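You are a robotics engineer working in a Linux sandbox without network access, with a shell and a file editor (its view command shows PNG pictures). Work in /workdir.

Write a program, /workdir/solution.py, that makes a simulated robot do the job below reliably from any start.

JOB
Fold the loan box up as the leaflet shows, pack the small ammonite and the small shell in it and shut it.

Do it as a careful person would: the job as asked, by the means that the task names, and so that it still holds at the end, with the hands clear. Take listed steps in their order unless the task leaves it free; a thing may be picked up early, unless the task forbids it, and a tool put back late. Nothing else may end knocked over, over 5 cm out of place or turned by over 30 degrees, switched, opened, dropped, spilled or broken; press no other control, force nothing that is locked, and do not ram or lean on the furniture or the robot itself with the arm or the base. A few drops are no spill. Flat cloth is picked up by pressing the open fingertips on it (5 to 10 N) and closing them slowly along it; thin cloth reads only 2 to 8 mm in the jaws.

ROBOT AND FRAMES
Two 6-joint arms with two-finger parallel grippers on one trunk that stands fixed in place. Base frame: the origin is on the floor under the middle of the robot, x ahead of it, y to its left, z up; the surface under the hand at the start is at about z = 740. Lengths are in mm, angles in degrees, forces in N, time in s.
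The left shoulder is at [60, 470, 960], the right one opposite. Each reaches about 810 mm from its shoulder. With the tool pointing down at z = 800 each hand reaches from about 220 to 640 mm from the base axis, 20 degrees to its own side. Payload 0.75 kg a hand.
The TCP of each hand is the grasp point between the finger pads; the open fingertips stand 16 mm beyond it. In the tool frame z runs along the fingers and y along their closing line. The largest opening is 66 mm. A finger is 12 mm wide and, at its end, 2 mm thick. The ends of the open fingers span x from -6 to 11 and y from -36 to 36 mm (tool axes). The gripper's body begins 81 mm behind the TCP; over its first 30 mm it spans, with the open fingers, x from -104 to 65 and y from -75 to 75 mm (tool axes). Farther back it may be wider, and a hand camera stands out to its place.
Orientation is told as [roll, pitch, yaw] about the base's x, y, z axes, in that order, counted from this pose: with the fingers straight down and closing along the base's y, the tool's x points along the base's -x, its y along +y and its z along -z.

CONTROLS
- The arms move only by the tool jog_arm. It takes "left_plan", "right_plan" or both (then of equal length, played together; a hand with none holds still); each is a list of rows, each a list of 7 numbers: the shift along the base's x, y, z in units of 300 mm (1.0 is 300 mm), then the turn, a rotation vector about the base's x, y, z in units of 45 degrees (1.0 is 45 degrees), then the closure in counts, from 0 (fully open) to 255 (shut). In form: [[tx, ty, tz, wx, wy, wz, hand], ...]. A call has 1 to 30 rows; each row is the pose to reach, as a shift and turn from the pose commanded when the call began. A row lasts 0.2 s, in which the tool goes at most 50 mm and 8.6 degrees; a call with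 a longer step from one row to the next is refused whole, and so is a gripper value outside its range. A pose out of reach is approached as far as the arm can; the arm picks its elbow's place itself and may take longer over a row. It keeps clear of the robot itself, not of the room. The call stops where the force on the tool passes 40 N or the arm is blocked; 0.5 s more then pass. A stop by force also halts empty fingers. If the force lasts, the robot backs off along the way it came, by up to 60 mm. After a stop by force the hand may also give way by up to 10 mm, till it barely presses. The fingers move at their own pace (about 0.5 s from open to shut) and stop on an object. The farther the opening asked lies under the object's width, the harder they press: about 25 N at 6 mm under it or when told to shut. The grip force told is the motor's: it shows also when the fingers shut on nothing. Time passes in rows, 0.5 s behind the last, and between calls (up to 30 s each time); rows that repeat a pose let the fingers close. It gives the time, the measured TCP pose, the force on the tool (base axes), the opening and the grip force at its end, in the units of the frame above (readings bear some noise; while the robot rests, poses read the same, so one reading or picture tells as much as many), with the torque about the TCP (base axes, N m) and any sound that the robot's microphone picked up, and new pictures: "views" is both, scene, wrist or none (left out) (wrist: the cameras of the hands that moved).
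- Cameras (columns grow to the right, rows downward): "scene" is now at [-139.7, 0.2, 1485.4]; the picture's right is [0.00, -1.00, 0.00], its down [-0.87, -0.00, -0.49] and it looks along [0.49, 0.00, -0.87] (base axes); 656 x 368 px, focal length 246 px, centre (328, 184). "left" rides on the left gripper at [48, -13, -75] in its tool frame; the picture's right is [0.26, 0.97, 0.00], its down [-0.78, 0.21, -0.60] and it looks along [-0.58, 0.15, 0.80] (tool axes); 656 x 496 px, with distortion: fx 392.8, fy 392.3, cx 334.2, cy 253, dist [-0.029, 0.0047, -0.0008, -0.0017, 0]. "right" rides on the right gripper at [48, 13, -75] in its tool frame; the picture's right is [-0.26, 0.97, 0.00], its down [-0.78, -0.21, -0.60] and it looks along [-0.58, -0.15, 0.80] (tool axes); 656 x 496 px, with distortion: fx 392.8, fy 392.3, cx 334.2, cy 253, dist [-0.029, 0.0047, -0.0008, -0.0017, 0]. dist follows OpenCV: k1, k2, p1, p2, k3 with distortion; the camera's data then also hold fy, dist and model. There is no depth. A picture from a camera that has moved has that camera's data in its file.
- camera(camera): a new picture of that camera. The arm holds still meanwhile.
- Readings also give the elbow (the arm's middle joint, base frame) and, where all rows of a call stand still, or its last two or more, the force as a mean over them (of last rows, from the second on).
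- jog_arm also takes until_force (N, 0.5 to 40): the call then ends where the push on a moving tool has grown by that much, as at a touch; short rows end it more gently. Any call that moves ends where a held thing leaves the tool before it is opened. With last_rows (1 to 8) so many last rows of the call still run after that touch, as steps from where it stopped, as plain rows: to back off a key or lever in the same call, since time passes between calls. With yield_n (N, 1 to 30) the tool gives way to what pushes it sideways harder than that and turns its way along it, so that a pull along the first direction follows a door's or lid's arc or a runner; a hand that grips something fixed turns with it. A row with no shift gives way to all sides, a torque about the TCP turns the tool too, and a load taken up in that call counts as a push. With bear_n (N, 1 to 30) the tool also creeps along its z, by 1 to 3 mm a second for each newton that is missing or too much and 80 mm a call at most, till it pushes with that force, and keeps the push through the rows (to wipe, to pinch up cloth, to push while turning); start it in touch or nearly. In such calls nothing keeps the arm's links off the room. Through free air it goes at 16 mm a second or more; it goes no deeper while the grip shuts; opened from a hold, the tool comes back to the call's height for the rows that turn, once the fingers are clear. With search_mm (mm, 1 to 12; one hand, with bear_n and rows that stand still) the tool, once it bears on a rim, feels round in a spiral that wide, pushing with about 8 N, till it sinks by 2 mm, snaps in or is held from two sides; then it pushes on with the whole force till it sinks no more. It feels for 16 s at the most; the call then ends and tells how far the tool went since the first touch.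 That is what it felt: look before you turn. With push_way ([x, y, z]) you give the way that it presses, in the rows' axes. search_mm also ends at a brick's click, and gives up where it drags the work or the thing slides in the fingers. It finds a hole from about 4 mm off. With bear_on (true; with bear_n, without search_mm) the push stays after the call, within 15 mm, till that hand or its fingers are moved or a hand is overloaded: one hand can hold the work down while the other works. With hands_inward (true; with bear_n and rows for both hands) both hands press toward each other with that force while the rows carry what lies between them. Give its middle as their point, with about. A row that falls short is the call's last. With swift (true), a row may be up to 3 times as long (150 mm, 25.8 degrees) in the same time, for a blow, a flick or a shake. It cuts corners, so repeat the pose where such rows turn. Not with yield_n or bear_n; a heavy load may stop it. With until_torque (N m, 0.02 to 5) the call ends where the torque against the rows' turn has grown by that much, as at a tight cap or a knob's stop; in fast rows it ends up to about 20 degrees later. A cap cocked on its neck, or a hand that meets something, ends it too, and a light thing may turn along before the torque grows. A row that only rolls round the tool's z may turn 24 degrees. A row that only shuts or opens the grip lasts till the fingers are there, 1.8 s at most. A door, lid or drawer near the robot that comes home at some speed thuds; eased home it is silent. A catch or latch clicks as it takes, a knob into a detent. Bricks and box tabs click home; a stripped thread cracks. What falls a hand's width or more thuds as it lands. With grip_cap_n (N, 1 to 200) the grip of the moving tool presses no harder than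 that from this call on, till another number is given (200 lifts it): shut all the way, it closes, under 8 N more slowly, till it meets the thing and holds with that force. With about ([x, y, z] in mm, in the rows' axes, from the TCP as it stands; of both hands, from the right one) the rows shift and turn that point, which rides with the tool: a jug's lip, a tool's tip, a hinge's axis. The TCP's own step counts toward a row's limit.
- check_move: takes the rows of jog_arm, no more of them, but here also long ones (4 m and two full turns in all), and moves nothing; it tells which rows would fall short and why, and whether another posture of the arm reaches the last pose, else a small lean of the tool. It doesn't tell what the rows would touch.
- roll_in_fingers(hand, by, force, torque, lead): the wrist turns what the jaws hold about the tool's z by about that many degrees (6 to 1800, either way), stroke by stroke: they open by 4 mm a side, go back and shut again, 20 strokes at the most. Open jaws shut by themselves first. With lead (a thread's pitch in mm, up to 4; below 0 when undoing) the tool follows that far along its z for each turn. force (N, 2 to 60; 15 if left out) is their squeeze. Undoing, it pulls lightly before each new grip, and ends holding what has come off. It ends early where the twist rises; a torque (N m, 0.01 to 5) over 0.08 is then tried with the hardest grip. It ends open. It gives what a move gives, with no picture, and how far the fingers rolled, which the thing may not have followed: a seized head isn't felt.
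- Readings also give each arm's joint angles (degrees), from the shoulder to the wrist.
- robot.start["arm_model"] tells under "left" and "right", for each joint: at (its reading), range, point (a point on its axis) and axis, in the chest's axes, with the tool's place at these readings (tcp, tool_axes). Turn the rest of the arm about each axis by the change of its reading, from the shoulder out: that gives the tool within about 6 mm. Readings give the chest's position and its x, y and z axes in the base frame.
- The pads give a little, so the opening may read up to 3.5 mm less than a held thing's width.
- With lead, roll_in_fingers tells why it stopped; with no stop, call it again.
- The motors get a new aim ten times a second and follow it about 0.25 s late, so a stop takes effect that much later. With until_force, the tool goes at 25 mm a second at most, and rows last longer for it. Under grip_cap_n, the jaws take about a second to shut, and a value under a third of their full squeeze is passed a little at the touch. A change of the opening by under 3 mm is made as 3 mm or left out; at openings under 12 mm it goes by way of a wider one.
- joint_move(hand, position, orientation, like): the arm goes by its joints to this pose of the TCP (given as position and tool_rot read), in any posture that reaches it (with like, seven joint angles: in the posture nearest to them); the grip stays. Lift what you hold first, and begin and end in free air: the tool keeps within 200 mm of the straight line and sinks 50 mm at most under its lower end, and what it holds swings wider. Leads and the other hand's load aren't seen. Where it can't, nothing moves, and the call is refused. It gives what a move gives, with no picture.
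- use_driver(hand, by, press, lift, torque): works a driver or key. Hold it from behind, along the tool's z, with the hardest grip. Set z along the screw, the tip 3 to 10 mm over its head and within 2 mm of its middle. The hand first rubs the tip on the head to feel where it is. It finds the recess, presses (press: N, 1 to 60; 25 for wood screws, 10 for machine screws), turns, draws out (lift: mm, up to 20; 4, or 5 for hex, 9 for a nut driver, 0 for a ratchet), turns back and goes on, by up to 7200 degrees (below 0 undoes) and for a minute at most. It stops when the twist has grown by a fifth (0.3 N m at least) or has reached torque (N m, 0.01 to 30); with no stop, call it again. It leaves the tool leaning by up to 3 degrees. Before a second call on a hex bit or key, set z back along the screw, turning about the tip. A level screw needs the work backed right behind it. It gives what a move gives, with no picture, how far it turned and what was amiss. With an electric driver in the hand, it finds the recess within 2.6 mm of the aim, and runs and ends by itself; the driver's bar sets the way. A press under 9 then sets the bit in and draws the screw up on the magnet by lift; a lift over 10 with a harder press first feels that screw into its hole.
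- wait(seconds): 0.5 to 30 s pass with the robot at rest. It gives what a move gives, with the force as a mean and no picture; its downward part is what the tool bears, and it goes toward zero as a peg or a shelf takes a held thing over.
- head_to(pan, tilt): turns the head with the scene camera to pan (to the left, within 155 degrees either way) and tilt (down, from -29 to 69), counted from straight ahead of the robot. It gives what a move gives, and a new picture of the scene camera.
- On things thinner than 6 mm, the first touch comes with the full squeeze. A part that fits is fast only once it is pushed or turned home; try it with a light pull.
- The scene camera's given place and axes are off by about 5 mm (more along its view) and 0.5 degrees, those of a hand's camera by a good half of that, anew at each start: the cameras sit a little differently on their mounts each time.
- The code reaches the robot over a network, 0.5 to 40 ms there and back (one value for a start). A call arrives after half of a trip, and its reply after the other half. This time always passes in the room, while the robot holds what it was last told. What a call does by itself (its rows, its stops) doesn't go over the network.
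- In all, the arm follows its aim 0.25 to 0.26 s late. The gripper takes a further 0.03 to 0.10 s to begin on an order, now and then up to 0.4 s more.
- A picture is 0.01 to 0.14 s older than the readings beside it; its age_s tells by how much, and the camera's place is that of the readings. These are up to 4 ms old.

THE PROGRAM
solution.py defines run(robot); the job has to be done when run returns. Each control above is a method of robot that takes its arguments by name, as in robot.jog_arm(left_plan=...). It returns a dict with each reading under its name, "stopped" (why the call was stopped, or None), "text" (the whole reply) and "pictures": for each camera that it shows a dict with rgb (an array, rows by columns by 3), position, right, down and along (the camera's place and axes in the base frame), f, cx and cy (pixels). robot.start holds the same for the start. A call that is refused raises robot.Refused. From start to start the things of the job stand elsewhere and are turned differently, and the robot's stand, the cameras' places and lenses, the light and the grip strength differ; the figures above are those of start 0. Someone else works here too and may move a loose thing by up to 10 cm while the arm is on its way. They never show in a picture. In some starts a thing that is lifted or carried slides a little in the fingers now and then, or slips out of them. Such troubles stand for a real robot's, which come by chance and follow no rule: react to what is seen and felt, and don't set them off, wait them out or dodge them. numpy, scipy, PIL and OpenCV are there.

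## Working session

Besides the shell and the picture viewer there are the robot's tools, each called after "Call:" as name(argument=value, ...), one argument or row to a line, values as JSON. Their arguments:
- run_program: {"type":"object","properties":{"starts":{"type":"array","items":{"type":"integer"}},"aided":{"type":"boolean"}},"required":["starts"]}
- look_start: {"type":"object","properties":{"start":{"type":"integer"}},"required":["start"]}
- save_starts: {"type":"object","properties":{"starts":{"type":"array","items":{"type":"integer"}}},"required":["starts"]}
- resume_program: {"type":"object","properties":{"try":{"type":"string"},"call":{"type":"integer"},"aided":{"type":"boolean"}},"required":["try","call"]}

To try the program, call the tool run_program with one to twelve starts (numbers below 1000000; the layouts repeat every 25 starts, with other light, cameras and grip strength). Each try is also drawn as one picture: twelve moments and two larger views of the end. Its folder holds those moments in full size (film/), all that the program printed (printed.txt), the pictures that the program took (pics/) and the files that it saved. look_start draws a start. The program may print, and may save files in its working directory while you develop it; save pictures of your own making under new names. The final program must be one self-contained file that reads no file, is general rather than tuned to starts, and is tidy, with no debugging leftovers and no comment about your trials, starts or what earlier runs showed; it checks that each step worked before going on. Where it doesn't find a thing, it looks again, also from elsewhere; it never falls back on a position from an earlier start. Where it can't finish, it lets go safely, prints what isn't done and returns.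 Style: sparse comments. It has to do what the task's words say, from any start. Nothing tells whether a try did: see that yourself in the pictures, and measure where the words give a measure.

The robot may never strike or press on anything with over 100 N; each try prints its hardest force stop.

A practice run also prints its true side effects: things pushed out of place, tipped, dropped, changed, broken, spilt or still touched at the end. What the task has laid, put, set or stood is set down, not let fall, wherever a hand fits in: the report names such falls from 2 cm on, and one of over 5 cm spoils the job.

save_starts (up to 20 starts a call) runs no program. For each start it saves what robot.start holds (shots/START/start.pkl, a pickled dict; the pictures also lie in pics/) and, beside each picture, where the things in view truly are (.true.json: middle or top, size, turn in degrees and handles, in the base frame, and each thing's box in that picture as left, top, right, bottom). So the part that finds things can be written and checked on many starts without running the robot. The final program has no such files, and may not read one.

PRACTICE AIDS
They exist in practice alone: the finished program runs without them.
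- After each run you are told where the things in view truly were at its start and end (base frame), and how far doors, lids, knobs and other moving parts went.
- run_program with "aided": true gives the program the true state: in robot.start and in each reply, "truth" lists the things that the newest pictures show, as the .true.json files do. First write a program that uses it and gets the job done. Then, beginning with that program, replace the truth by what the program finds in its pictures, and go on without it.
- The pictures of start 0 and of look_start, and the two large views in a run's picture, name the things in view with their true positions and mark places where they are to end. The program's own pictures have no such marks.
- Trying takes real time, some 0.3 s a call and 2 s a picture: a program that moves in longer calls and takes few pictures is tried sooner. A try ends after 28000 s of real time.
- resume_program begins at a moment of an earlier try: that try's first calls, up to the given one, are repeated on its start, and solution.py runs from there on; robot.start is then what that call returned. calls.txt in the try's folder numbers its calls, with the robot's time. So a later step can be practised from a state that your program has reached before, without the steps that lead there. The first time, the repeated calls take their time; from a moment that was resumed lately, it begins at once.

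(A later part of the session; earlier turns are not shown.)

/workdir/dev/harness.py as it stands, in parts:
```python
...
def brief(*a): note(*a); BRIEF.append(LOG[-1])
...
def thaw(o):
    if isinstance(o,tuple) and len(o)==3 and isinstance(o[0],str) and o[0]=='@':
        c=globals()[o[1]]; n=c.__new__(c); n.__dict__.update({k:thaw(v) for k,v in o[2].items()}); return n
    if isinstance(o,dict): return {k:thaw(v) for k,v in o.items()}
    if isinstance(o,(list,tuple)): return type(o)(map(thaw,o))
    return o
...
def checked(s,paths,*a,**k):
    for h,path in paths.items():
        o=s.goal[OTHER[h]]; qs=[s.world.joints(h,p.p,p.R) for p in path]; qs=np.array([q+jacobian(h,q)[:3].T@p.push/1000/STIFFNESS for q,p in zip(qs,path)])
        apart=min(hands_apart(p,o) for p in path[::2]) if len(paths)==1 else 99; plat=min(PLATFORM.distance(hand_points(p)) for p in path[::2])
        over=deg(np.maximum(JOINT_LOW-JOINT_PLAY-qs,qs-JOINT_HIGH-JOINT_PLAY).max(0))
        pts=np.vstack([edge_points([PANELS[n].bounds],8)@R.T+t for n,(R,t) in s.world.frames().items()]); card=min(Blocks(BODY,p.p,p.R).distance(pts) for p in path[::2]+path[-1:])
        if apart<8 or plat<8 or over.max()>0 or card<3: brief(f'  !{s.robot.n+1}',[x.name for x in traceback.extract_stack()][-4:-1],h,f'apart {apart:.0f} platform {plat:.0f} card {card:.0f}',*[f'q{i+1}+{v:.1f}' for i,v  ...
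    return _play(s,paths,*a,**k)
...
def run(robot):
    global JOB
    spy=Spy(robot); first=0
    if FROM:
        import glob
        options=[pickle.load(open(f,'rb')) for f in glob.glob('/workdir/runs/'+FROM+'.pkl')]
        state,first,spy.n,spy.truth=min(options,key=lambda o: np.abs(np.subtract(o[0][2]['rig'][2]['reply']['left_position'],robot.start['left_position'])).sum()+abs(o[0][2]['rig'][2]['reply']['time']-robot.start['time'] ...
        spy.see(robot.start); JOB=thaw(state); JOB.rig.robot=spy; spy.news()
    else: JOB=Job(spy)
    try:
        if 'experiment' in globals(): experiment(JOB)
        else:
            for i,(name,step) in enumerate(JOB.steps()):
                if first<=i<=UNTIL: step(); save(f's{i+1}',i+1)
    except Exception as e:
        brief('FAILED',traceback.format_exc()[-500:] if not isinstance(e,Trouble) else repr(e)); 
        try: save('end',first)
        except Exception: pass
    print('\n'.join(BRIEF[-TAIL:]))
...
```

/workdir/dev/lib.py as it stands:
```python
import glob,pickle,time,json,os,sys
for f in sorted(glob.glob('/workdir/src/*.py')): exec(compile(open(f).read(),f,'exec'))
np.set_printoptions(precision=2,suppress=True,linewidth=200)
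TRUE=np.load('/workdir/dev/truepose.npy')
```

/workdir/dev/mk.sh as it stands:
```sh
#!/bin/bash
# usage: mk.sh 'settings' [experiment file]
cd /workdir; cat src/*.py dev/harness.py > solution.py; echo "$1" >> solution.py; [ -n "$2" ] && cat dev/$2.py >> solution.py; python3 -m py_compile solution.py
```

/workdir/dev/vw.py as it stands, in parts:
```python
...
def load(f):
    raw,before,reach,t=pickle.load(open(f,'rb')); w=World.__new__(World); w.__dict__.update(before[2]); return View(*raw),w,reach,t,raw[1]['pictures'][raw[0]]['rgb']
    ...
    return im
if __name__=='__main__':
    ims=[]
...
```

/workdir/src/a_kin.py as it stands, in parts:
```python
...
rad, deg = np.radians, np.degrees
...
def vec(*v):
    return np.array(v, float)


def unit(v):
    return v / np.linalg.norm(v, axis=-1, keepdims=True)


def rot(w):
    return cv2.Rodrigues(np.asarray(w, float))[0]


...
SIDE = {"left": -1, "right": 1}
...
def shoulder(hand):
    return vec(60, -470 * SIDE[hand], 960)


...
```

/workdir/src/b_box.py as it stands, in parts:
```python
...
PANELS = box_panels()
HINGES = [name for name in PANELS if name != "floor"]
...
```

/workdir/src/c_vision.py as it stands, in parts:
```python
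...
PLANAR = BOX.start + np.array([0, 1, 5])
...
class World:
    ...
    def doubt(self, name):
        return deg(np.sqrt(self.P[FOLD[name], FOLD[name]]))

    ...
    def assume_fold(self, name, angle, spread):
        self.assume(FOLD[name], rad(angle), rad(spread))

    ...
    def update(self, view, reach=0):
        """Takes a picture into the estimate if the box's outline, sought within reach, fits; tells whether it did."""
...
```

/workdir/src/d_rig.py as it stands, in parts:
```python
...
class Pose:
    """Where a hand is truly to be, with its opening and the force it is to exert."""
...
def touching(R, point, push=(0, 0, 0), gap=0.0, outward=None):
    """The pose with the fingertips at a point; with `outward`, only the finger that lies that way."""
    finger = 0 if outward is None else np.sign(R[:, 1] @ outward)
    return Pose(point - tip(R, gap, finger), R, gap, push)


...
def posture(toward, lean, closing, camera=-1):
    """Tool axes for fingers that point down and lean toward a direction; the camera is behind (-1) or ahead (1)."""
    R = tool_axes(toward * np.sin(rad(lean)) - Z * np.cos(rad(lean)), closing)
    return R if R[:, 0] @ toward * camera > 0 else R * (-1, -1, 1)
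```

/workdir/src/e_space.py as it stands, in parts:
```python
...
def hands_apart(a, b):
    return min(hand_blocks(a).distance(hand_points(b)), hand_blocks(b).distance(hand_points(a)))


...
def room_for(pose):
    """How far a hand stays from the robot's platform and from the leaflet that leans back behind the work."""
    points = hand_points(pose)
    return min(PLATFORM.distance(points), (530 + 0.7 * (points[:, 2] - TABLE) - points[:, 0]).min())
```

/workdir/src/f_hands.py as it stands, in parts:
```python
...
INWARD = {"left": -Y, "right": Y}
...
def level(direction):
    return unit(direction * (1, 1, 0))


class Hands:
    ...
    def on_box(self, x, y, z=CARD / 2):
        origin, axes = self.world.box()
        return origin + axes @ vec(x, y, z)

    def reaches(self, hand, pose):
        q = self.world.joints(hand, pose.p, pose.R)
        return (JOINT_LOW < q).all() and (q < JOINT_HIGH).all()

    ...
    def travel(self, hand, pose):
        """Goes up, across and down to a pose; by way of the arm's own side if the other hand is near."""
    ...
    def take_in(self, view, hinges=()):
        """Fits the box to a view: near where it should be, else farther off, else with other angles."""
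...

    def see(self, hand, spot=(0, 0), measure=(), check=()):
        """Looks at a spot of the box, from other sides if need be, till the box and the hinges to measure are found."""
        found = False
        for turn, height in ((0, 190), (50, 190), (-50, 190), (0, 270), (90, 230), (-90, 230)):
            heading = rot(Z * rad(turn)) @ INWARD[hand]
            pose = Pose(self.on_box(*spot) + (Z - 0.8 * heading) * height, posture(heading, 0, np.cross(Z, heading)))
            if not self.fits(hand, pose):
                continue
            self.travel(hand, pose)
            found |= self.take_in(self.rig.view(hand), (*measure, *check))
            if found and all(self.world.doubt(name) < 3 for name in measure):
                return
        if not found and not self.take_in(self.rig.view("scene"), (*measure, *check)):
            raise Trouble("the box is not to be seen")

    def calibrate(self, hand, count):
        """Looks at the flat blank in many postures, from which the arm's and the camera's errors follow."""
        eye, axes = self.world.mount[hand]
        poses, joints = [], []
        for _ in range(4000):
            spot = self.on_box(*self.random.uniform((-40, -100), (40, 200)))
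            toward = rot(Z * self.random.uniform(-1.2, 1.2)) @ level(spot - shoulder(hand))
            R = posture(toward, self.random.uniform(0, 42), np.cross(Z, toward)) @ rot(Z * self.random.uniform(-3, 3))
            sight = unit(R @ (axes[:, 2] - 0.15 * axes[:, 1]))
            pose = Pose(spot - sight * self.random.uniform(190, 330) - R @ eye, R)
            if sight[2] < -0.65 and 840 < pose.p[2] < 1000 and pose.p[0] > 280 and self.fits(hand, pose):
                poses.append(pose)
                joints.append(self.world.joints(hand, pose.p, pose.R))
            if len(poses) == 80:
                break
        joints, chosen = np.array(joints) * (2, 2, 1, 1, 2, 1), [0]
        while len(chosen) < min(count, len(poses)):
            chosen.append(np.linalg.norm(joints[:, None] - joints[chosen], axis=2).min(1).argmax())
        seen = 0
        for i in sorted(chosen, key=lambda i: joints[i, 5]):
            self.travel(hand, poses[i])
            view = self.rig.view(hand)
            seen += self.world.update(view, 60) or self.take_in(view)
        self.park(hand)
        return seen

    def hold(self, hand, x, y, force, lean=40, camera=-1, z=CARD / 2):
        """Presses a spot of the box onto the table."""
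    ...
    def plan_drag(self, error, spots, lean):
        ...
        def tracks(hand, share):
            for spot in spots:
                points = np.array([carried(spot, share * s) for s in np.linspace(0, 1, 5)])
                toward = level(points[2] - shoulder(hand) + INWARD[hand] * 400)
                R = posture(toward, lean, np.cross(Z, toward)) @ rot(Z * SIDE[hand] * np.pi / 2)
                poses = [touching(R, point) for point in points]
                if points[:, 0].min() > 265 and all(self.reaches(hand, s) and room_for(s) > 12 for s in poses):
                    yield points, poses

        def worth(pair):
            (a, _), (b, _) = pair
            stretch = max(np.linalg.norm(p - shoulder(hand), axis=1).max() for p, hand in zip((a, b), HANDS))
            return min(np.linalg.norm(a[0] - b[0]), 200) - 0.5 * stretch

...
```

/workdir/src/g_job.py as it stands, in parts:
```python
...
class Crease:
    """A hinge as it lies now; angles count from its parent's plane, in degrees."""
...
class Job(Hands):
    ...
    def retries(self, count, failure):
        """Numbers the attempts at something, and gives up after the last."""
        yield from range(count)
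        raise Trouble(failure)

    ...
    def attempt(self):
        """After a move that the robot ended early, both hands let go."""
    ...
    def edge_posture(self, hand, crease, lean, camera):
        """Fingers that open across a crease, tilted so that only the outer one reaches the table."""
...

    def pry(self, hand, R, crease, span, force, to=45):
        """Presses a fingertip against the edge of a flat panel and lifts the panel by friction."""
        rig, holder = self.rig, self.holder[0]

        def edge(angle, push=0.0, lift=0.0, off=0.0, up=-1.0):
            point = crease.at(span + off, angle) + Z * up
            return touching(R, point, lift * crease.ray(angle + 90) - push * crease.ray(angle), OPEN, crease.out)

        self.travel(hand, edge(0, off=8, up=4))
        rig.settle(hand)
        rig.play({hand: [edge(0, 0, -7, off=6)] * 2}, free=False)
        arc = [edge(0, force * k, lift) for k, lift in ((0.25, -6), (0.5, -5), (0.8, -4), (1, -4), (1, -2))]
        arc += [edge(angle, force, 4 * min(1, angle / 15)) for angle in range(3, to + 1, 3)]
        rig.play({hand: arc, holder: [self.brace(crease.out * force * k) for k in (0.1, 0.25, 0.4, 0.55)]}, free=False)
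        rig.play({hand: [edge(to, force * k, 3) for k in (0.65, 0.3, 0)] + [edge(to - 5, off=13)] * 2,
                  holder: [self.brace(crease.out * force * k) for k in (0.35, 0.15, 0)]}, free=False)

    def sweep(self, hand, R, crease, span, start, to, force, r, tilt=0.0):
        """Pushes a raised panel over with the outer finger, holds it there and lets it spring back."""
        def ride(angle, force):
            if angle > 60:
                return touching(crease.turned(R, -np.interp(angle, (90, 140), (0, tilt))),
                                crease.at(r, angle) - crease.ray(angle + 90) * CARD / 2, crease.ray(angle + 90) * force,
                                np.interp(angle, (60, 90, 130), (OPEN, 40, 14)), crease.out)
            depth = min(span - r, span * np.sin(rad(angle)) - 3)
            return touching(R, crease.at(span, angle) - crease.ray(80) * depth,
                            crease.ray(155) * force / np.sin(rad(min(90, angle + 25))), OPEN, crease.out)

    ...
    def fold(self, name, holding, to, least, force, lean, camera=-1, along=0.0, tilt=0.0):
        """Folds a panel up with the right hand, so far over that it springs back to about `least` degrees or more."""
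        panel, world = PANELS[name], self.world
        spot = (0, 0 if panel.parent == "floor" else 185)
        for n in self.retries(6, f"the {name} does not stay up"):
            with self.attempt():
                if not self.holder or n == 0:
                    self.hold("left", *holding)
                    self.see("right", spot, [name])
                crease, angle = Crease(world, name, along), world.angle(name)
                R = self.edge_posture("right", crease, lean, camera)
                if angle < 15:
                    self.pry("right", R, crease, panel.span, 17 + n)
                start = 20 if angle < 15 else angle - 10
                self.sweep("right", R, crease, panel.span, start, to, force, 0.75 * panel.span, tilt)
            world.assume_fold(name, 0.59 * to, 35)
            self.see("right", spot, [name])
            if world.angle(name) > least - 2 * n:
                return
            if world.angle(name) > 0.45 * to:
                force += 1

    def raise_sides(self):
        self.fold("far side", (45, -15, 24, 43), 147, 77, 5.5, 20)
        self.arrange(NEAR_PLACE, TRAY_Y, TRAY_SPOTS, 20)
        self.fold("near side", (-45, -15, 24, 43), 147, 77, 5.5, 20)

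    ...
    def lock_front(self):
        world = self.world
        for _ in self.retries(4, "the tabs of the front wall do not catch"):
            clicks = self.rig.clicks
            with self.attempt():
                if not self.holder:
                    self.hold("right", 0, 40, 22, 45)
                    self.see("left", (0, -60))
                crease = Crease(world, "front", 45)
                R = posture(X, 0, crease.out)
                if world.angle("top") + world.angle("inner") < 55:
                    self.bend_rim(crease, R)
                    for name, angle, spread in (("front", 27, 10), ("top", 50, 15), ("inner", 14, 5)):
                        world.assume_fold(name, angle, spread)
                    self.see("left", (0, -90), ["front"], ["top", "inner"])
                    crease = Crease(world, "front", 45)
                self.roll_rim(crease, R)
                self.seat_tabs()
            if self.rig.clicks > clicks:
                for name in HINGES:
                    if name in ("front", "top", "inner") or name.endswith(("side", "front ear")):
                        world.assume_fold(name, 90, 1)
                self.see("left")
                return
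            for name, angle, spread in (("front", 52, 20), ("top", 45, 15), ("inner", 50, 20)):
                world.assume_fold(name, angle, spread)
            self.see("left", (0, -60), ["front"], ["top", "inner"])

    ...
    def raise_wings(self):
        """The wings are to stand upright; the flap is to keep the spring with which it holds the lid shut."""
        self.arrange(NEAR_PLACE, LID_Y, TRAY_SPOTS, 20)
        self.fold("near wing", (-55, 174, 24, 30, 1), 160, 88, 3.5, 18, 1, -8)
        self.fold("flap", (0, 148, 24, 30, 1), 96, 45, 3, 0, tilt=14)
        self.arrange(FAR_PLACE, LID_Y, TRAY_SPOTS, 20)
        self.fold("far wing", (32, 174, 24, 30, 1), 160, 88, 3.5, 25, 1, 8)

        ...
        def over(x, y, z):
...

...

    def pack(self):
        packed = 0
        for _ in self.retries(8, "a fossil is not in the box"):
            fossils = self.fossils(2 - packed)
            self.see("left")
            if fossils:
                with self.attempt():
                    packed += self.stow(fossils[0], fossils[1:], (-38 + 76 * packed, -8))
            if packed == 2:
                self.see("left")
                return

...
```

```bash
cd /workdir && python3 - <<'E'
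p='dev/harness.py'; s=open(p).read()
s=s.replace("JOB=thaw(state); JOB.rig.robot=spy;","JOB=thaw(state); JOB.rig.robot=spy; JOB.rig.world=JOB.world;")
s=s.replace("if apart<8 or plat<8 or over.max()>0 or card<3: brief(","if apart<0 or plat<2 or over.max()>0 or (card<2 and len(paths)==1): brief(")
open(p,'w').write(s)
p='src/g_job.py'; s=open(p).read()
s=s.replace('"near wing", (-55, 174','"near wing", (-32, 174')
s=s.replace("def pry(self, hand, R, crease, span, force, to=45):","def pry(self, hand, R, crease, span, force, to=60):")
s=s.replace("depth = min(span - r, span * np.sin(rad(angle)) - 3)","depth = min(16, span * np.sin(rad(angle)) - 3)")
a=s.index("        panel, world = PANELS[name], self.world\n"); b=s.index("    def raise_sides(self):")
s=s[:a]+'''        panel, world = PANELS[name], self.world
        spot = panel.pivot[:2] * (0.5, 0.9)
        ears = [ear for ear in HINGES if PANELS[ear].parent == name]
        for n in self.retries(6, f"the {name} does not stay up"):
            with self.attempt():
                if not self.holder or n == 0:
                    self.hold("left", *holding)
                    self.see("right", spot, [name])
                crease, angle = Crease(world, name, along), world.angle(name)
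                R = self.edge_posture("right", crease, lean, camera)
                if angle < 20:
                    self.pry("right", R, crease, panel.span, 17 + n)
                self.sweep("right", R, crease, panel.span, max(20, angle - 10), to, force, 0.75 * panel.span, tilt)
            world.assume_fold(name, 0.59 * to, 35)
            for ear in ears:
                world.assume_fold(ear, -1, 4)
            self.see("right", spot, [name], ears)
            if world.angle(name) - world.doubt(name) > least - n:
                return
            if world.angle(name) > 0.45 * to:
                to, force = to + 2, force + 1

'''+s[b:]
s=s.replace("147, 77, 5.5, 20)","145, 77, 5.5, 20)")
s=s.replace('''            self.see("left")
            if fossils:''','''            self.contents()
            if fossils:''').replace('''            if packed == 2:
                self.see("left")
''','''            if packed == 2:
                self.contents()
''')
s=s.replace('''    def pack(self):''','''    def contents(self):
        """Where the fossils in the box lie, as seen from straight above."""
        eye, axes = self.world.mount["left"]
        self.see("left")
        R = posture(-Y, 26, X, 1)
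        sight = unit(R @ (axes[:, 2] - 0.19 * axes[:, 1]))
        self.travel("left", Pose(self.on_box(0, 0) - 240 * sight - R @ eye, R))
        view = self.rig.view("left")
        self.take_in(view)

    def pack(self):''')
open(p,'w').write(s)
p='src/f_hands.py'; s=open(p).read()
s=s.replace('''        found = False
        for turn, height in ((0, 190), (50, 190), (-50, 190), (0, 270), (90, 230), (-90, 230)):
            heading = rot(Z * rad(turn)) @ INWARD[hand]
            pose = Pose(self.on_box(*spot) + (Z - 0.8 * heading) * height, posture(heading, 0, np.cross(Z, heading)))
''','''        found = False
        for turn, distance in ((0, 330), (50, 330), (-50, 330), (0, 430), (90, 380), (-90, 380)):
            heading = rot(Z * rad(turn)) @ INWARD[hand]
            pose = self.facing(hand, posture(heading, 0, np.cross(Z, heading)), self.on_box(*spot), distance)
''')
s=s.replace('''    def see(self, hand''','''    def facing(self, hand, R, point, distance, raised=0.05):
        """The pose in which the hand's camera sees a point a little above the gap between the fingers."""
        eye, axes = self.world.mount[hand]
        return Pose(point - R @ (eye + distance * unit(axes[:, 2] - raised * axes[:, 1])), R)

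    def see(self, hand''')
s=s.replace('''        eye, axes = self.world.mount[hand]
        poses, joints = [], []''','''        poses, joints = [], []''')
s=s.replace('''            sight = unit(R @ (axes[:, 2] - 0.15 * axes[:, 1]))
            pose = Pose(spot - sight * self.random.uniform(190, 330) - R @ eye, R)
            if sight[2] < -0.65 and 840''','''            pose = self.facing(hand, R, spot, self.random.uniform(190, 330), 0.15)
            if unit(pose.p + R @ self.world.mount[hand][0] - spot)[2] > 0.65 and 840''')
open(p,'w').write(s)
p='src/g_job.py'; s=open(p).read()
s=s.replace('''        eye, axes = self.world.mount["left"]
        self.see("left")
        R = posture(-Y, 26, X, 1)
        sight = unit(R @ (axes[:, 2] - 0.19 * axes[:, 1]))
        self.travel("left", Pose(self.on_box(0, 0) - 240 * sight - R @ eye, R))
''','''        self.see("left")
        self.travel("left", self.facing("left", posture(-Y, 26, X, 1), self.on_box(0, 0), 250, 0.19))
''')
open(p,'w').write(s)
E
dev/mk.sh 'SHOW=True' && python3 dev/fake.py 12 1 0 5; dev/mk.sh 'TRACE={"pry","sweep","insist","swing_lid","tuck_flap","lift_lid","set_down","stow"}; KEEP=True; SHOW=False; TAIL=6'
```

```text
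12 == s10 call 398 t=956
1 == s10 call 386 t=932
0 == s10 call 393 t=975
5 == s10 call 403 t=970
```

Call:
run_program(
  starts=[1,0,5],
  aided=true,
)

```text
start 1: the program ran to its end; ended at 1149 s after 514 calls; force stops 0; side effects: none; picture: runs/050_start1/film.png
truly, at the start (base frame, mm): loan box middle [360.0, -92.0, 741.0], turned -170.0 degrees; small ammonite middle [420.0, 243.0, 751.0], turned -99.0 degrees; loan box inside top [360.0, -94.0, 743.0], turned -170.0 degrees; small shell middle [359.0, 117.0, 751.0], turned 174.0 degrees; loan box right side middle [255.0, -110.0, 741.0], turned to -0.0 degrees (shut 90.0, open 0.0); loan box back wall middle [376.0, -184.0, 741.0], turned to -0.0 degrees (shut 90.0, open 0.0); loan box front wall middle [343.0, 1.0, 741.0], turned to -0.0 degrees (shut 90.0, open 0.0); loan box right back ear middle [271.0, -202.0, 741.0], turned to 0.0 degrees (shut 90.0, open 0.0); loan box wall top middle [339.0, 28.0, 741.0], turned to -0.0 degrees (shut 90.0, open 0.0); loan box right front ear middle [239.0, -17.0, 741.0], turned to -0.0 degrees (shut 90.0, open 0.0); loan box left side middle [464.0, -73.0, 741.0], turned to -0.0 degrees (shut 90.0, open 0.0); loan box inner wall middle [334.0, 55.0, 741.0], turned to 0.0 degrees (shut 90.0, open 0.0); loan box left back ear middle [480.0, -165.0, 741.0], turned to 0.0 degrees (shut 90.0, open 0.0); loan box left front ear middle [448.0, 20.0, 741.0], turned to -0.0 degrees (shut 90.0, open 0.0); loan box lid middle [391.0, -271.0, 741.0], turned to 0.0 degrees (shut 90.0, open 0.0); loan box right lid wing middle [298.0, -291.0, 741.0], turned to 0.0 degrees (shut 90.0, open 0.0)
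truly, at the end (base frame, mm): loan box middle [350.0, 105.0, 741.0], turned 179.0 degrees; loan box back wall middle [349.0, 35.0, 766.0], turned to 87.4 degrees (shut 90.0, open 0.0); loan box lid middle [350.0, 98.0, 790.0], turned to 92.6 degrees (shut 90.0, open 0.0); loan box left lid wing middle [426.0, 99.0, 772.0], turned to 93.1 degrees (shut 90.0, open 0.0); loan box right lid wing middle [274.0, 102.0, 772.0], turned to 92.2 degrees (shut 90.0, open 0.0); loan box left side middle [432.0, 103.0, 766.0], turned to 89.2 degrees (shut 90.0, open 0.0); loan box right side middle [268.0, 106.0, 766.0], turned to 89.2 degrees (shut 90.0, open 0.0); loan box wall top middle [351.0, 171.0, 791.0], turned to 86.3 degrees (shut 90.0, open 0.0); loan box lid flap middle [351.0, 163.0, 770.0], turned to 87.0 degrees (shut 90.0, open 0.0); loan box inner wall middle [351.0, 167.0, 767.0], turned to 92.8 degrees (shut 90.0, open 0.0); loan box front wall middle [351.0, 174.0, 766.0], turned to 89.4 degrees (shut 90.0, open 0.0); box leaflet middle [750.0, -147.0, 873.0], turned -88.0 degrees
truly, parts that move: loan box right side turns from 90 (shut) to 0 (open) degrees: -0 at the start, -0 to 141.9 on the way, 89.2 at the end; loan box back wall turns from 90 (shut) to 0 (open) degrees: -0 at the start, -2.7 to 90.5 on the way, 87.4 at the end; loan box front wall turns from 90 (shut) to 0 (open) degrees: -0 at the start, -0.8 to 91.7 on the way, 89.4 at the end; loan box right back ear turns from 90 (shut) to 0 (open) degrees: 0 at the start, -16.1 to 149.7 on the way, 89.4 at the end; loan box wall top turns from 90 (shut) to 0 (open) degrees: -0 at the start, -0.2 to 90.9 on the way, 86.3 at the end; loan box right front ear turns from 90 (shut) to 0 (open) degrees: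 -0 at the start, -16.2 to 149.6 on the way, 89.6 at the end; loan box left side turns from 90 (shut) to 0 (open) degrees: -0 at the start, -0 to 137 on the way, 89.2 at the end; loan box inner wall turns from 90 (shut) to 0 (open) degrees: 0 at the start, 0 to 113.7 on the way, 92.8 at the end
== s6 call 279 t=622
   [313] heard: click, click
== s7 call 320 t=697
== s8 call 416 t=918
== s9 call 458 t=1014
== s10 call 514 t=1149

start 0: the program ran to its end; ended at 367 s after 152 calls; force stops 0; side effects: none; picture: runs/050_start0/film.png
truly, at the start (base frame, mm): loan box middle [353.0, -214.0, 741.0], turned 37.0 degrees; small ammonite middle [370.0, 270.0, 751.0], turned -174.0 degrees; loan box inside top [352.0, -213.0, 743.0], turned 37.0 degrees; small shell middle [322.0, 154.0, 751.0], turned -172.0 degrees; loan box front wall middle [409.0, -290.0, 741.0], turned to -0.0 degrees (shut 90.0, open 0.0); loan box wall top middle [426.0, -312.0, 741.0], turned to -0.0 degrees (shut 90.0, open 0.0); loan box inner wall middle [442.0, -334.0, 741.0], turned to 0.0 degrees (shut 90.0, open 0.0); loan box right front ear middle [495.0, -227.0, 741.0], turned to -0.0 degrees (shut 90.0, open 0.0); loan box left front ear middle [325.0, -354.0, 741.0], turned to -0.0 degrees (shut 90.0, open 0.0); loan box right side middle [438.0, -151.0, 741.0], turned to -0.0 degrees (shut 90.0, open 0.0); loan box left side middle [268.0, -278.0, 741.0], turned to -0.0 degrees (shut 90.0, open 0.0); loan box right lid wing middle [319.0, -9.0, 741.0], turned to 0.0 degrees (shut 90.0, open 0.0); loan box back wall middle [297.0, -139.0, 741.0], turned to -0.0 degrees (shut 90.0, open 0.0); loan box right back ear middle [383.0, -76.0, 741.0],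 turned to 0.0 degrees (shut 90.0, open 0.0); loan box left back ear middle [213.0, -203.0, 741.0], turned to 0.0 degrees (shut 90.0, open 0.0); loan box lid flap middle [194.0, -1.0, 741.0], turned to 0.0 degrees (shut 90.0, open 0.0)
truly, at the end (base frame, mm): loan box middle [349.0, 8.0, 742.0], turned 173.0 degrees; small ammonite middle [370.0, 270.0, 751.0], turned -174.0 degrees; loan box inside top [349.0, 6.0, 743.0], turned 173.0 degrees; small shell middle [463.0, 272.0, 751.0], turned -172.0 degrees; loan box right side middle [244.0, 21.0, 742.0], turned to 0.0 degrees (shut 90.0, open 0.0); loan box front wall middle [361.0, 101.0, 742.0], turned to 0.0 degrees (shut 90.0, open 0.0); loan box right front ear middle [256.0, 115.0, 742.0], turned to 0.0 degrees (shut 90.0, open 0.0); loan box wall top middle [365.0, 128.0, 742.0], turned to -0.0 degrees (shut 90.0, open 0.0); loan box back wall middle [338.0, -85.0, 742.0], turned to -0.0 degrees (shut 90.0, open 0.0); loan box left side middle [434.0, -3.0, 766.0], turned to 80.4 degrees (shut 90.0, open 0.0); loan box right back ear middle [233.0, -71.0, 742.0], turned to 0.0 degrees (shut 90.0, open 0.0); loan box inner wall middle [368.0, 156.0, 742.0], turned to 0.0 degrees (shut 90.0, open 0.0); loan box left front ear middle [447.0, 91.0, 766.0], turned to -0.6 degrees (shut 90.0, open 0.0); loan box left back ear middle [423.0, -96.0, 766.0], turned to -0.7 degrees (shut 90.0, open 0.0); loan box lid middle [327.0, -173.0, 741.0], turned to 0.0 degrees (shut 90.0, open 0.0); loan box right lid wing middle [232.0, -164.0, 742.0], turned to 0.1 degrees (shut 90.0, open 0.0)
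truly, parts that move: loan box front wall turns from 90 (shut) to 0 (open) degrees: -0 at the start, -0 to 0.1 on the way, 0 at the end; loan box wall top turns from 90 (shut) to 0 (open) degrees: -0 at the start, -0 to 0.1 on the way, -0 at the end; loan box inner wall turns from 90 (shut) to 0 (open) degrees: 0 at the start, 0 to 0 on the way, 0 at the end; loan box right front ear turns from 90 (shut) to 0 (open) degrees: -0 at the start, -0 to 0.1 on the way, 0 at the end; loan box left front ear turns from 90 (shut) to 0 (open) degrees: -0 at the start, -7.9 to 0.1 on the way, -0.6 at the end; loan box right side turns from 90 (shut) to 0 (open) degrees: -0 at the start, -0 to -0 on the way, 0 at the end; loan box left side turns from 90 (shut) to 0 (open) degrees: -0 at the start, -0 to 138.4 on the way, 80.4 at the end; loan box right lid wing turns from 90 (shut) to 0 (open) degrees: 0 at the start, 0 to 0.1 on the way, 0.1 at the end
== s1 call 36 t=93
== s2 call 52 t=117
== s3 call 129 t=322
FAILED Trouble('the box is out of reach')
== end call 152 t=367

start 5: the program ran to its end; ended at 338 s after 149 calls; force stops 0; side effects: none; picture: runs/050_start5/film.png
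truly, at the start (base frame, mm): loan box middle [426.0, -197.0, 741.0], turned 149.0 degrees; small ammonite middle [410.0, 97.0, 751.0], turned 84.0 degrees; loan box inside top [425.0, -198.0, 743.0], turned 149.0 degrees; small shell middle [279.0, -17.0, 751.0], turned 37.0 degrees; loan box left back ear middle [469.0, -331.0, 741.0], turned to 0.0 degrees (shut 90.0, open 0.0); loan box left side middle [517.0, -251.0, 741.0], turned to -0.0 degrees (shut 90.0, open 0.0); loan box back wall middle [378.0, -278.0, 741.0], turned to -0.0 degrees (shut 90.0, open 0.0); loan box left lid wing middle [413.0, -405.0, 741.0], turned to 0.0 degrees (shut 90.0, open 0.0); loan box lid middle [333.0, -354.0, 741.0], turned to -0.0 degrees (shut 90.0, open 0.0); loan box left front ear middle [566.0, -170.0, 741.0], turned to -0.0 degrees (shut 90.0, open 0.0); loan box right front ear middle [384.0, -61.0, 741.0], turned to -0.0 degrees (shut 90.0, open 0.0); loan box front wall middle [474.0, -116.0, 741.0], turned to -0.0 degrees (shut 90.0, open 0.0); loan box right back ear middle [287.0, -223.0, 741.0], turned to 0.0 degrees (shut 90.0, open 0.0); loan box right side middle [335.0, -143.0, 741.0], turned to -0.0 degrees (shut 90.0, open 0.0); loan box wall top middle [488.0, -93.0, 741.0], turned to -0.0 degrees (shut 90.0, open 0.0); loan box right lid wing middle [249.0, -307.0, 741.0], turned to 0.0 degrees (shut 90.0, open 0.0)
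truly, at the end (base frame, mm): loan box middle [348.0, 2.0, 742.0], turned 178.0 degrees; small ammonite middle [479.0, 268.0, 751.0], turned 84.0 degrees; loan box inside top [348.0, 0.0, 743.0], turned 178.0 degrees; small shell middle [377.0, 272.0, 751.0], turned 38.0 degrees; loan box right side middle [242.0, 6.0, 742.0], turned to 0.0 degrees (shut 90.0, open 0.0); loan box front wall middle [352.0, 95.0, 742.0], turned to 0.0 degrees (shut 90.0, open 0.0); loan box right front ear middle [246.0, 101.0, 742.0], turned to 0.0 degrees (shut 90.0, open 0.0); loan box wall top middle [353.0, 123.0, 742.0], turned to -0.0 degrees (shut 90.0, open 0.0); loan box back wall middle [345.0, -92.0, 742.0], turned to 0.0 degrees (shut 90.0, open 0.0); loan box left side middle [434.0, -2.0, 766.0], turned to 79.8 degrees (shut 90.0, open 0.0); loan box right back ear middle [239.0, -87.0, 742.0], turned to 0.0 degrees (shut 90.0, open 0.0); loan box inner wall middle [355.0, 151.0, 742.0], turned to 0.0 degrees (shut 90.0, open 0.0); loan box left front ear middle [439.0, 93.0, 766.0], turned to -0.9 degrees (shut 90.0, open 0.0); loan box left back ear middle [431.0, -95.0, 766.0], turned to -0.9 degrees (shut 90.0, open 0.0); loan box lid middle [341.0, -180.0, 742.0], turned to -0.0 degrees (shut 90.0, open 0.0); loan box right lid wing middle [246.0, -180.0, 742.0], turned to 0.1 degrees (shut 90.0, open 0.0)
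truly, parts that move: loan box left back ear turns from 90 (shut) to 0 (open) degrees: 0 at the start, -5.8 to 0 on the way, -0.9 at the end; loan box left side turns from 90 (shut) to 0 (open) degrees: -0 at the start, -0 to 137.4 on the way, 79.8 at the end; loan box back wall turns from 90 (shut) to 0 (open) degrees: -0 at the start, -0 to -0 on the way, 0 at the end; loan box left lid wing turns from 90 (shut) to 0 (open) degrees: 0 at the start, 0 to 0.1 on the way, 0.1 at the end; loan box lid turns from 90 (shut) to 0 (open) degrees: -0 at the start, -0 to -0 on the way, -0 at the end; loan box left front ear turns from 90 (shut) to 0 (open) degrees: -0 at the start, -5.9 to -0 on the way, -0.9 at the end; loan box right front ear turns from 90 (shut) to 0 (open) degrees: -0 at the start, -0 to -0 on the way, 0 at the end; loan box front wall turns from 90 (shut) to 0 (open) degrees: -0 at the start, -0 to -0 on the way, 0 at the end
== s1 call 38 t=91
== s2 call 67 t=139
== s3 call 128 t=294
FAILED Trouble('the box is out of reach')
== end call 149 t=338
```

```bash
cd /workdir; cat > dev/st.py <<'E'
# loads a saved job state
exec(open('/workdir/dev/vw.py').read().replace("__name__=='__main__'","0"))
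def thaw(o):
    if isinstance(o,tuple) and len(o)==3 and isinstance(o[0],str) and o[0]=='@':
        c=globals()[o[1]]; n=c.__new__(c); n.__dict__.update({k:thaw(v) for k,v in o[2].items()}); return n
    if isinstance(o,dict): return {k:thaw(v) for k,v in o.items()}
    if isinstance(o,(list,tuple)): return type(o)(map(thaw,o))
    return o
def state(f):
    J=thaw(pickle.load(open(f'/workdir/runs/{f}.pkl','rb'))[0]); J.rig.world=J.world; return J
E
cat > dev/t.py <<'E'
exec(open('/workdir/dev/st.py').read())
for f in ('050_start0/end','050_start5/end'):
  J=state(f); w=J.world; print(w.x[PLANAR], deg(w.x[:6]),w.x[6:9], deg(w.x[18:24]),w.x[24:27])
  for hand,spot in (('left',(0,30)),('right',(0,200))):
    for x in (348,397):
      p=vec(x,10-spot[1],743); toward=level(p-shoulder(hand)+INWARD[hand]*400); R=posture(toward,20,np.cross(Z,toward))@rot(Z*SIDE[hand]*np.pi/2); s=touching(R,p)
      print(hand,x,deg(w.joints(hand,s.p,s.R)).round(),J.reaches(hand,s),round(room_for(s)))
      if x==397: globals()[hand]=s
  print(hands_apart(left,right))
E
python3 dev/t.py; grep -v '^  !' runs/050_start0/log.txt | grep 'drag\|see' | tail -22 | cut -c1-150
```

```text
[344.06   7.59   3.03] [-1.23  0.03  0.5   1.81 -0.21  0.5 ] [-9.14 -2.39 -0.35] [-0.2   0.28 -0.03  2.57  1.21  0.03] [ 4.62 -6.05 -1.08]
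left 348 [58. 47. 79.  8. 35. 67.] True 80
left 397 [53. 51. 70.  8. 40. 66.] True 112
right 348 [ 40.  26. 124.  33.  14.  30.] True 77
right 397 [ 36.  30. 115.  26.  18.  37.] True 118
71.00629968253645
[345.22   5.8    3.11] [ 0.07 -0.05 -0.19 -1.35 -0.25 -0.53] [-8.95  1.59 -1.63] [-0.18  0.42 -0.38  1.66  1.5  -1.  ] [ 3.22  0.72 -0.43]
left 348 [56. 47. 79. 10. 36. 69.] True 80
left 397 [52. 52. 69. 10. 41. 68.] True 112
right 348 [ 39.  25. 125.  36.  14.  28.] False 77
right 397 [ 35.  29. 116.  28.  18.  36.] True 118
71.00629968253645
 see90 r 30 ok 213 210 52 box[-5.1 -0.9] 0.9
  94 drag box=(355,15,177) 
 see96 r 30 ok 288 285 3 box[-6.  -1.1] 0.7
 see99 r 60 ok 327 327 4 box[-6.  -0.8] 0.6
 see101 r 60 ok 139 138 2 box[-5.9 -0.9] 0.6
 see103 r 60 ok 233 236 2 box[-5.9 -1. ] 0.6
 see105 r 60 ok 261 262 1 box[-5.9 -1. ] 0.6
 see107 r 60 ok 126 125 2 box[-5.8 -1.1] 0.6
 see109 r 60 ok 148 153 0 box[-5.9 -1.1] 0.6
 see111 r 60 ok 225 227 2 box[-5.8 -1.1] 0.6
 see116 l 60 ok 97 102 3 box[-6.  -1.1] 0.7
 see118 l 60 NO 0 0 0 
 see118 l 30 NO 0 0 0 
 see118 l 130 NO 0 0 0 
 see118 l 50 NO 0 0 0 
 see120 l 60 ok 192 192 2 box[-6. -1.] 0.7
 see122 l 60 ok 210 209 2 box[-6. -1.] 0.7
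 see124 l 60 ok 201 202 1 box[-6.  -1.1] 0.7
 see126 l 60 ok 138 146 1 box[-6.  -1.1] 0.7
 see128 l 60 ok 185 184 1 box[-6.  -1.1] 0.7
 see136 r 30 ok 188 185 0 box[-5.5 -1.3] 0.6
 see151 r 30 ok 186 191 8 box[-4.9 -0.4] 0.4 FS=80~0(80) FFE=-1~0(-1) FBE=1~0(-1)
```

View /workdir/runs/050_start1/film.png

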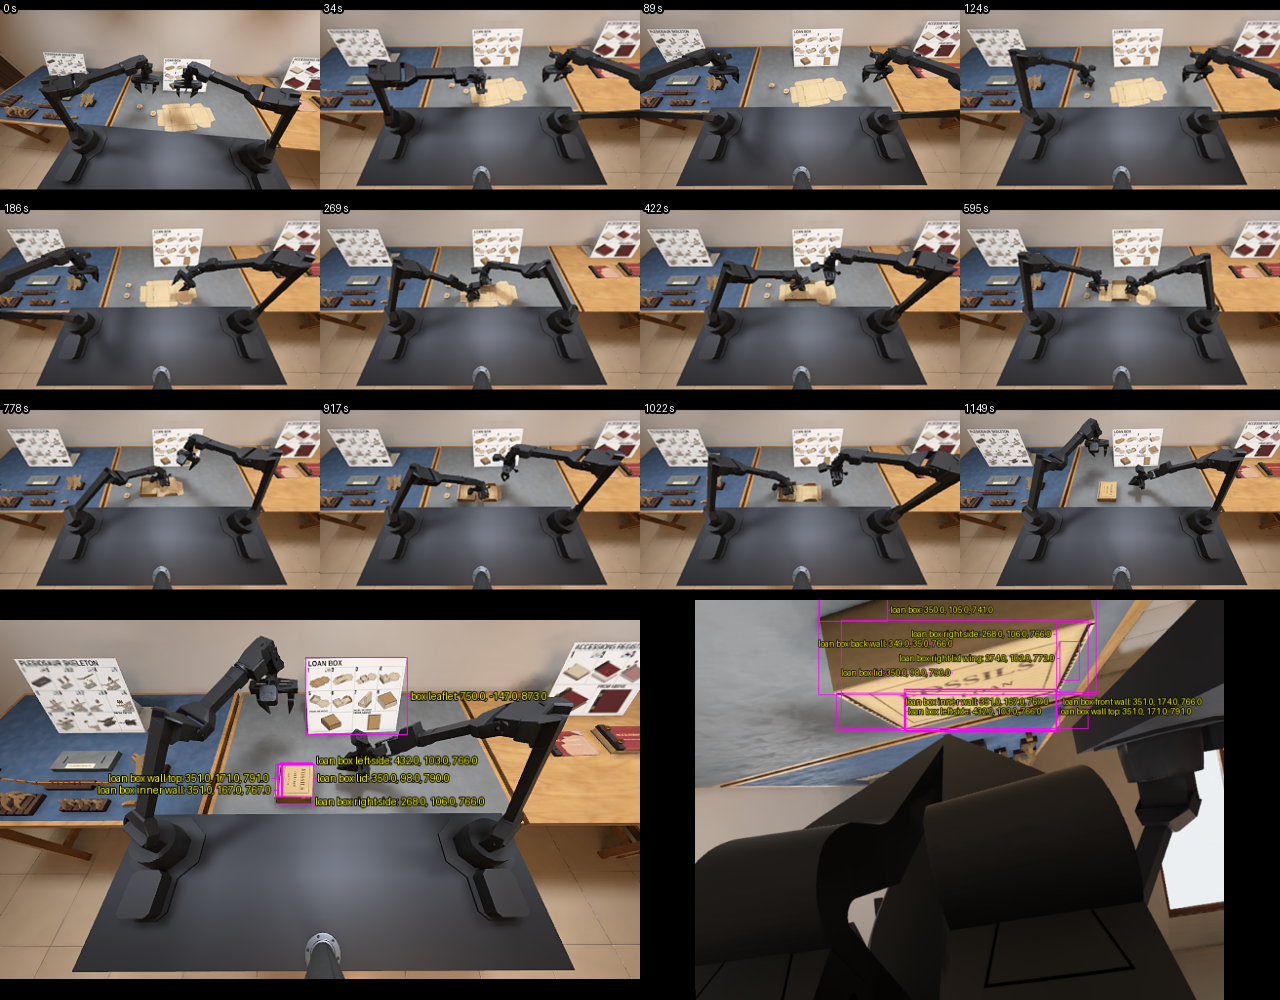

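```bash
cd /workdir && python3 - <<'E'
p='src/f_hands.py'; s=open(p).read()
old=s[s.index("                R = posture(toward, lean, np.cross(Z, toward)) @ rot(Z * SIDE"):s.index("        def worth(pair):")]
new='''                for less in (0, 10, 20):
                    R = posture(toward, lean - less, np.cross(Z, toward)) @ rot(Z * SIDE[hand] * np.pi / 2)
                    poses = [touching(R, point) for point in points]
                    if points[:, 0].min() > 265 and all(self.reaches(hand, s) and room_for(s) > 12 for s in poses):
                        yield points, poses
                        break

'''
s=s.replace(old,new); open(p,'w').write(s)
E
grep -v 'settle\| travel ' runs/050_start1/log.txt | cut -c1-130 | grep 'see\|==\|!' | tail -42
```

```text
 see199 r 30 ok 215 216 1 box[0.8 4.1] 0.1
 see205 r 30 ok 250 264 1 box[1.  4.3] -0.1
 see219 r 30 ok 251 259 5 box[1.1 4.6] -0.1 FBE=92~21(86)
 see231 r 30 ok 273 270 2 box[0.7 4.7] -0.1 NBE=85~25(87)
 see236 l 30 ok 283 288 1 box[0.5 4.7] -0.1
 see248 l 30 ok 289 302 4 box[1.  4.6] 0.0 FFE=92~20(86)
 see259 l 30 ok 300 302 2 box[0.8 4.9] -0.1 NFE=85~25(87)
== s5 call 259 t=580
 see264 l 30 ok 294 317 0 box[1.3 4.5] 0.0 FBE=90~3(86)
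 see279 l 30 ok 234 276 0 box[0.6 4.3] 0.1 front=40~0(41) inner=16~2(17) FBE=90~3(87)
== s6 call 279 t=622
 see292 l 30 ok 216 253 0 box[0.4 3.5] 0.2 front=25~1(27) top=51~4(52) inner=15~4(12) FBE=91~3(86)
 see320 l 30 ok 272 270 1 box[0.1 4.2] -0.3 top=90~3(86) FBE=91~2(86)
== s7 call 320 t=697
 see328 r 30 ok 205 204 7 box[0.9 5. ] 0.2 top=90~3(86) FBE=91~3(86)
 see333 r 30 ok 261 264 0 box[1.2 5.3] 0.2 top=90~3(86) FBE=91~3(86)
 see350 r 30 ok 253 256 0 box[1. 5.] 0.4 top=90~3(86) NW=110~14(93) FBE=91~3(86)
 see352 r 30 ok 240 238 2 box[0.5 5. ] 0.4 top=90~3(86) NW=94~0(93) FBE=91~3(86)
 see359 r 30 ok 295 295 1 box[0.6 5. ] 0.3 top=90~3(86) FBE=91~3(86)
 see374 r 30 ok 256 262 0 box[0.7 4.9] 0.3 top=90~3(86) flap=53~1(54) FBE=91~3(86)
 see381 r 30 ok 191 188 3 box[-0.   4.9] 0.5 top=90~3(86) FBE=91~3(86)
 see390 r 30 ok 192 194 0 box[-0.1  5.4] 0.3 top=90~3(86) FBE=91~3(86)
 see399 r 30 ok 212 223 1 box[-0.1  5. ] 0.4 top=90~3(86) FBE=91~3(86)
 see416 r 30 ok 215 226 1 box[-0.3  5.3] 0.3 top=90~3(86) FBE=91~3(86) FW=93~0(94)
== s8 call 416 t=918
 see422 l 30 ok 267 268 0 box[-0.1  4.7] 0.1 top=90~3(86) FBE=91~2(86)
 see425 l 30 ok 112 117 0 box[-0.2  4.9] 0.2 top=90~3(86) FBE=91~3(86)
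 see440 l 30 ok 280 281 0 box[0.1 4.4] 0.2 top=90~3(86) FBE=90~2(86)
 see443 l 30 ok 115 120 0 box[-0.4  4.8] 0.2 top=90~3(86) FBE=90~3(86)
 see455 l 30 ok 294 294 0 box[0.1 4.6] 0.2 top=90~3(86) FBE=91~2(86)
 see458 l 30 ok 112 116 0 box[-0.1  4.6] 0.2 top=90~3(86) FBE=91~3(86)
== s9 call 458 t=1014
 see463 r 30 ok 228 243 0 box[-0.4  5.3] 0.2 top=90~3(86) FBE=91~3(86)
 see472 r 30 ok 238 266 0 box[-0.2  5.8] 0.4 top=90~3(86) back=12~0(12) FBE=91~3(86)
 see485 l 30 ok 163 162 1 box[0.2 4.6] 0.3 top=90~3(86) lid=67~1(67) flap=53~2(52)
 see503 l 30 ok 181 180 0 box[0.3 5. ] 0.1 top=90~3(86) back=88~0(87) lid=101~11(93)
 see505 l 30 ok 223 223 0 box[0.7 5. ] 0.1 top=90~3(86) lid=102~7(93)
 see507 l 30 ok 199 198 0 box[0.6 4.8] 0.2 top=90~3(86) lid=103~6(93)
 see509 l 30 ok 228 229 0 box[-0.1  4.8] 0.1 top=90~3(86) lid=103~6(93)
 see511 l 30 ok 218 225 0 box[0.3 5.5] 0.1 top=90~3(86) lid=103~6(93)
 see514 l 30 ok 216 224 0 box[0.4 3.4] 0.3 top=90~3(86) lid=103~6(93)
== s10 call 514 t=1149
```

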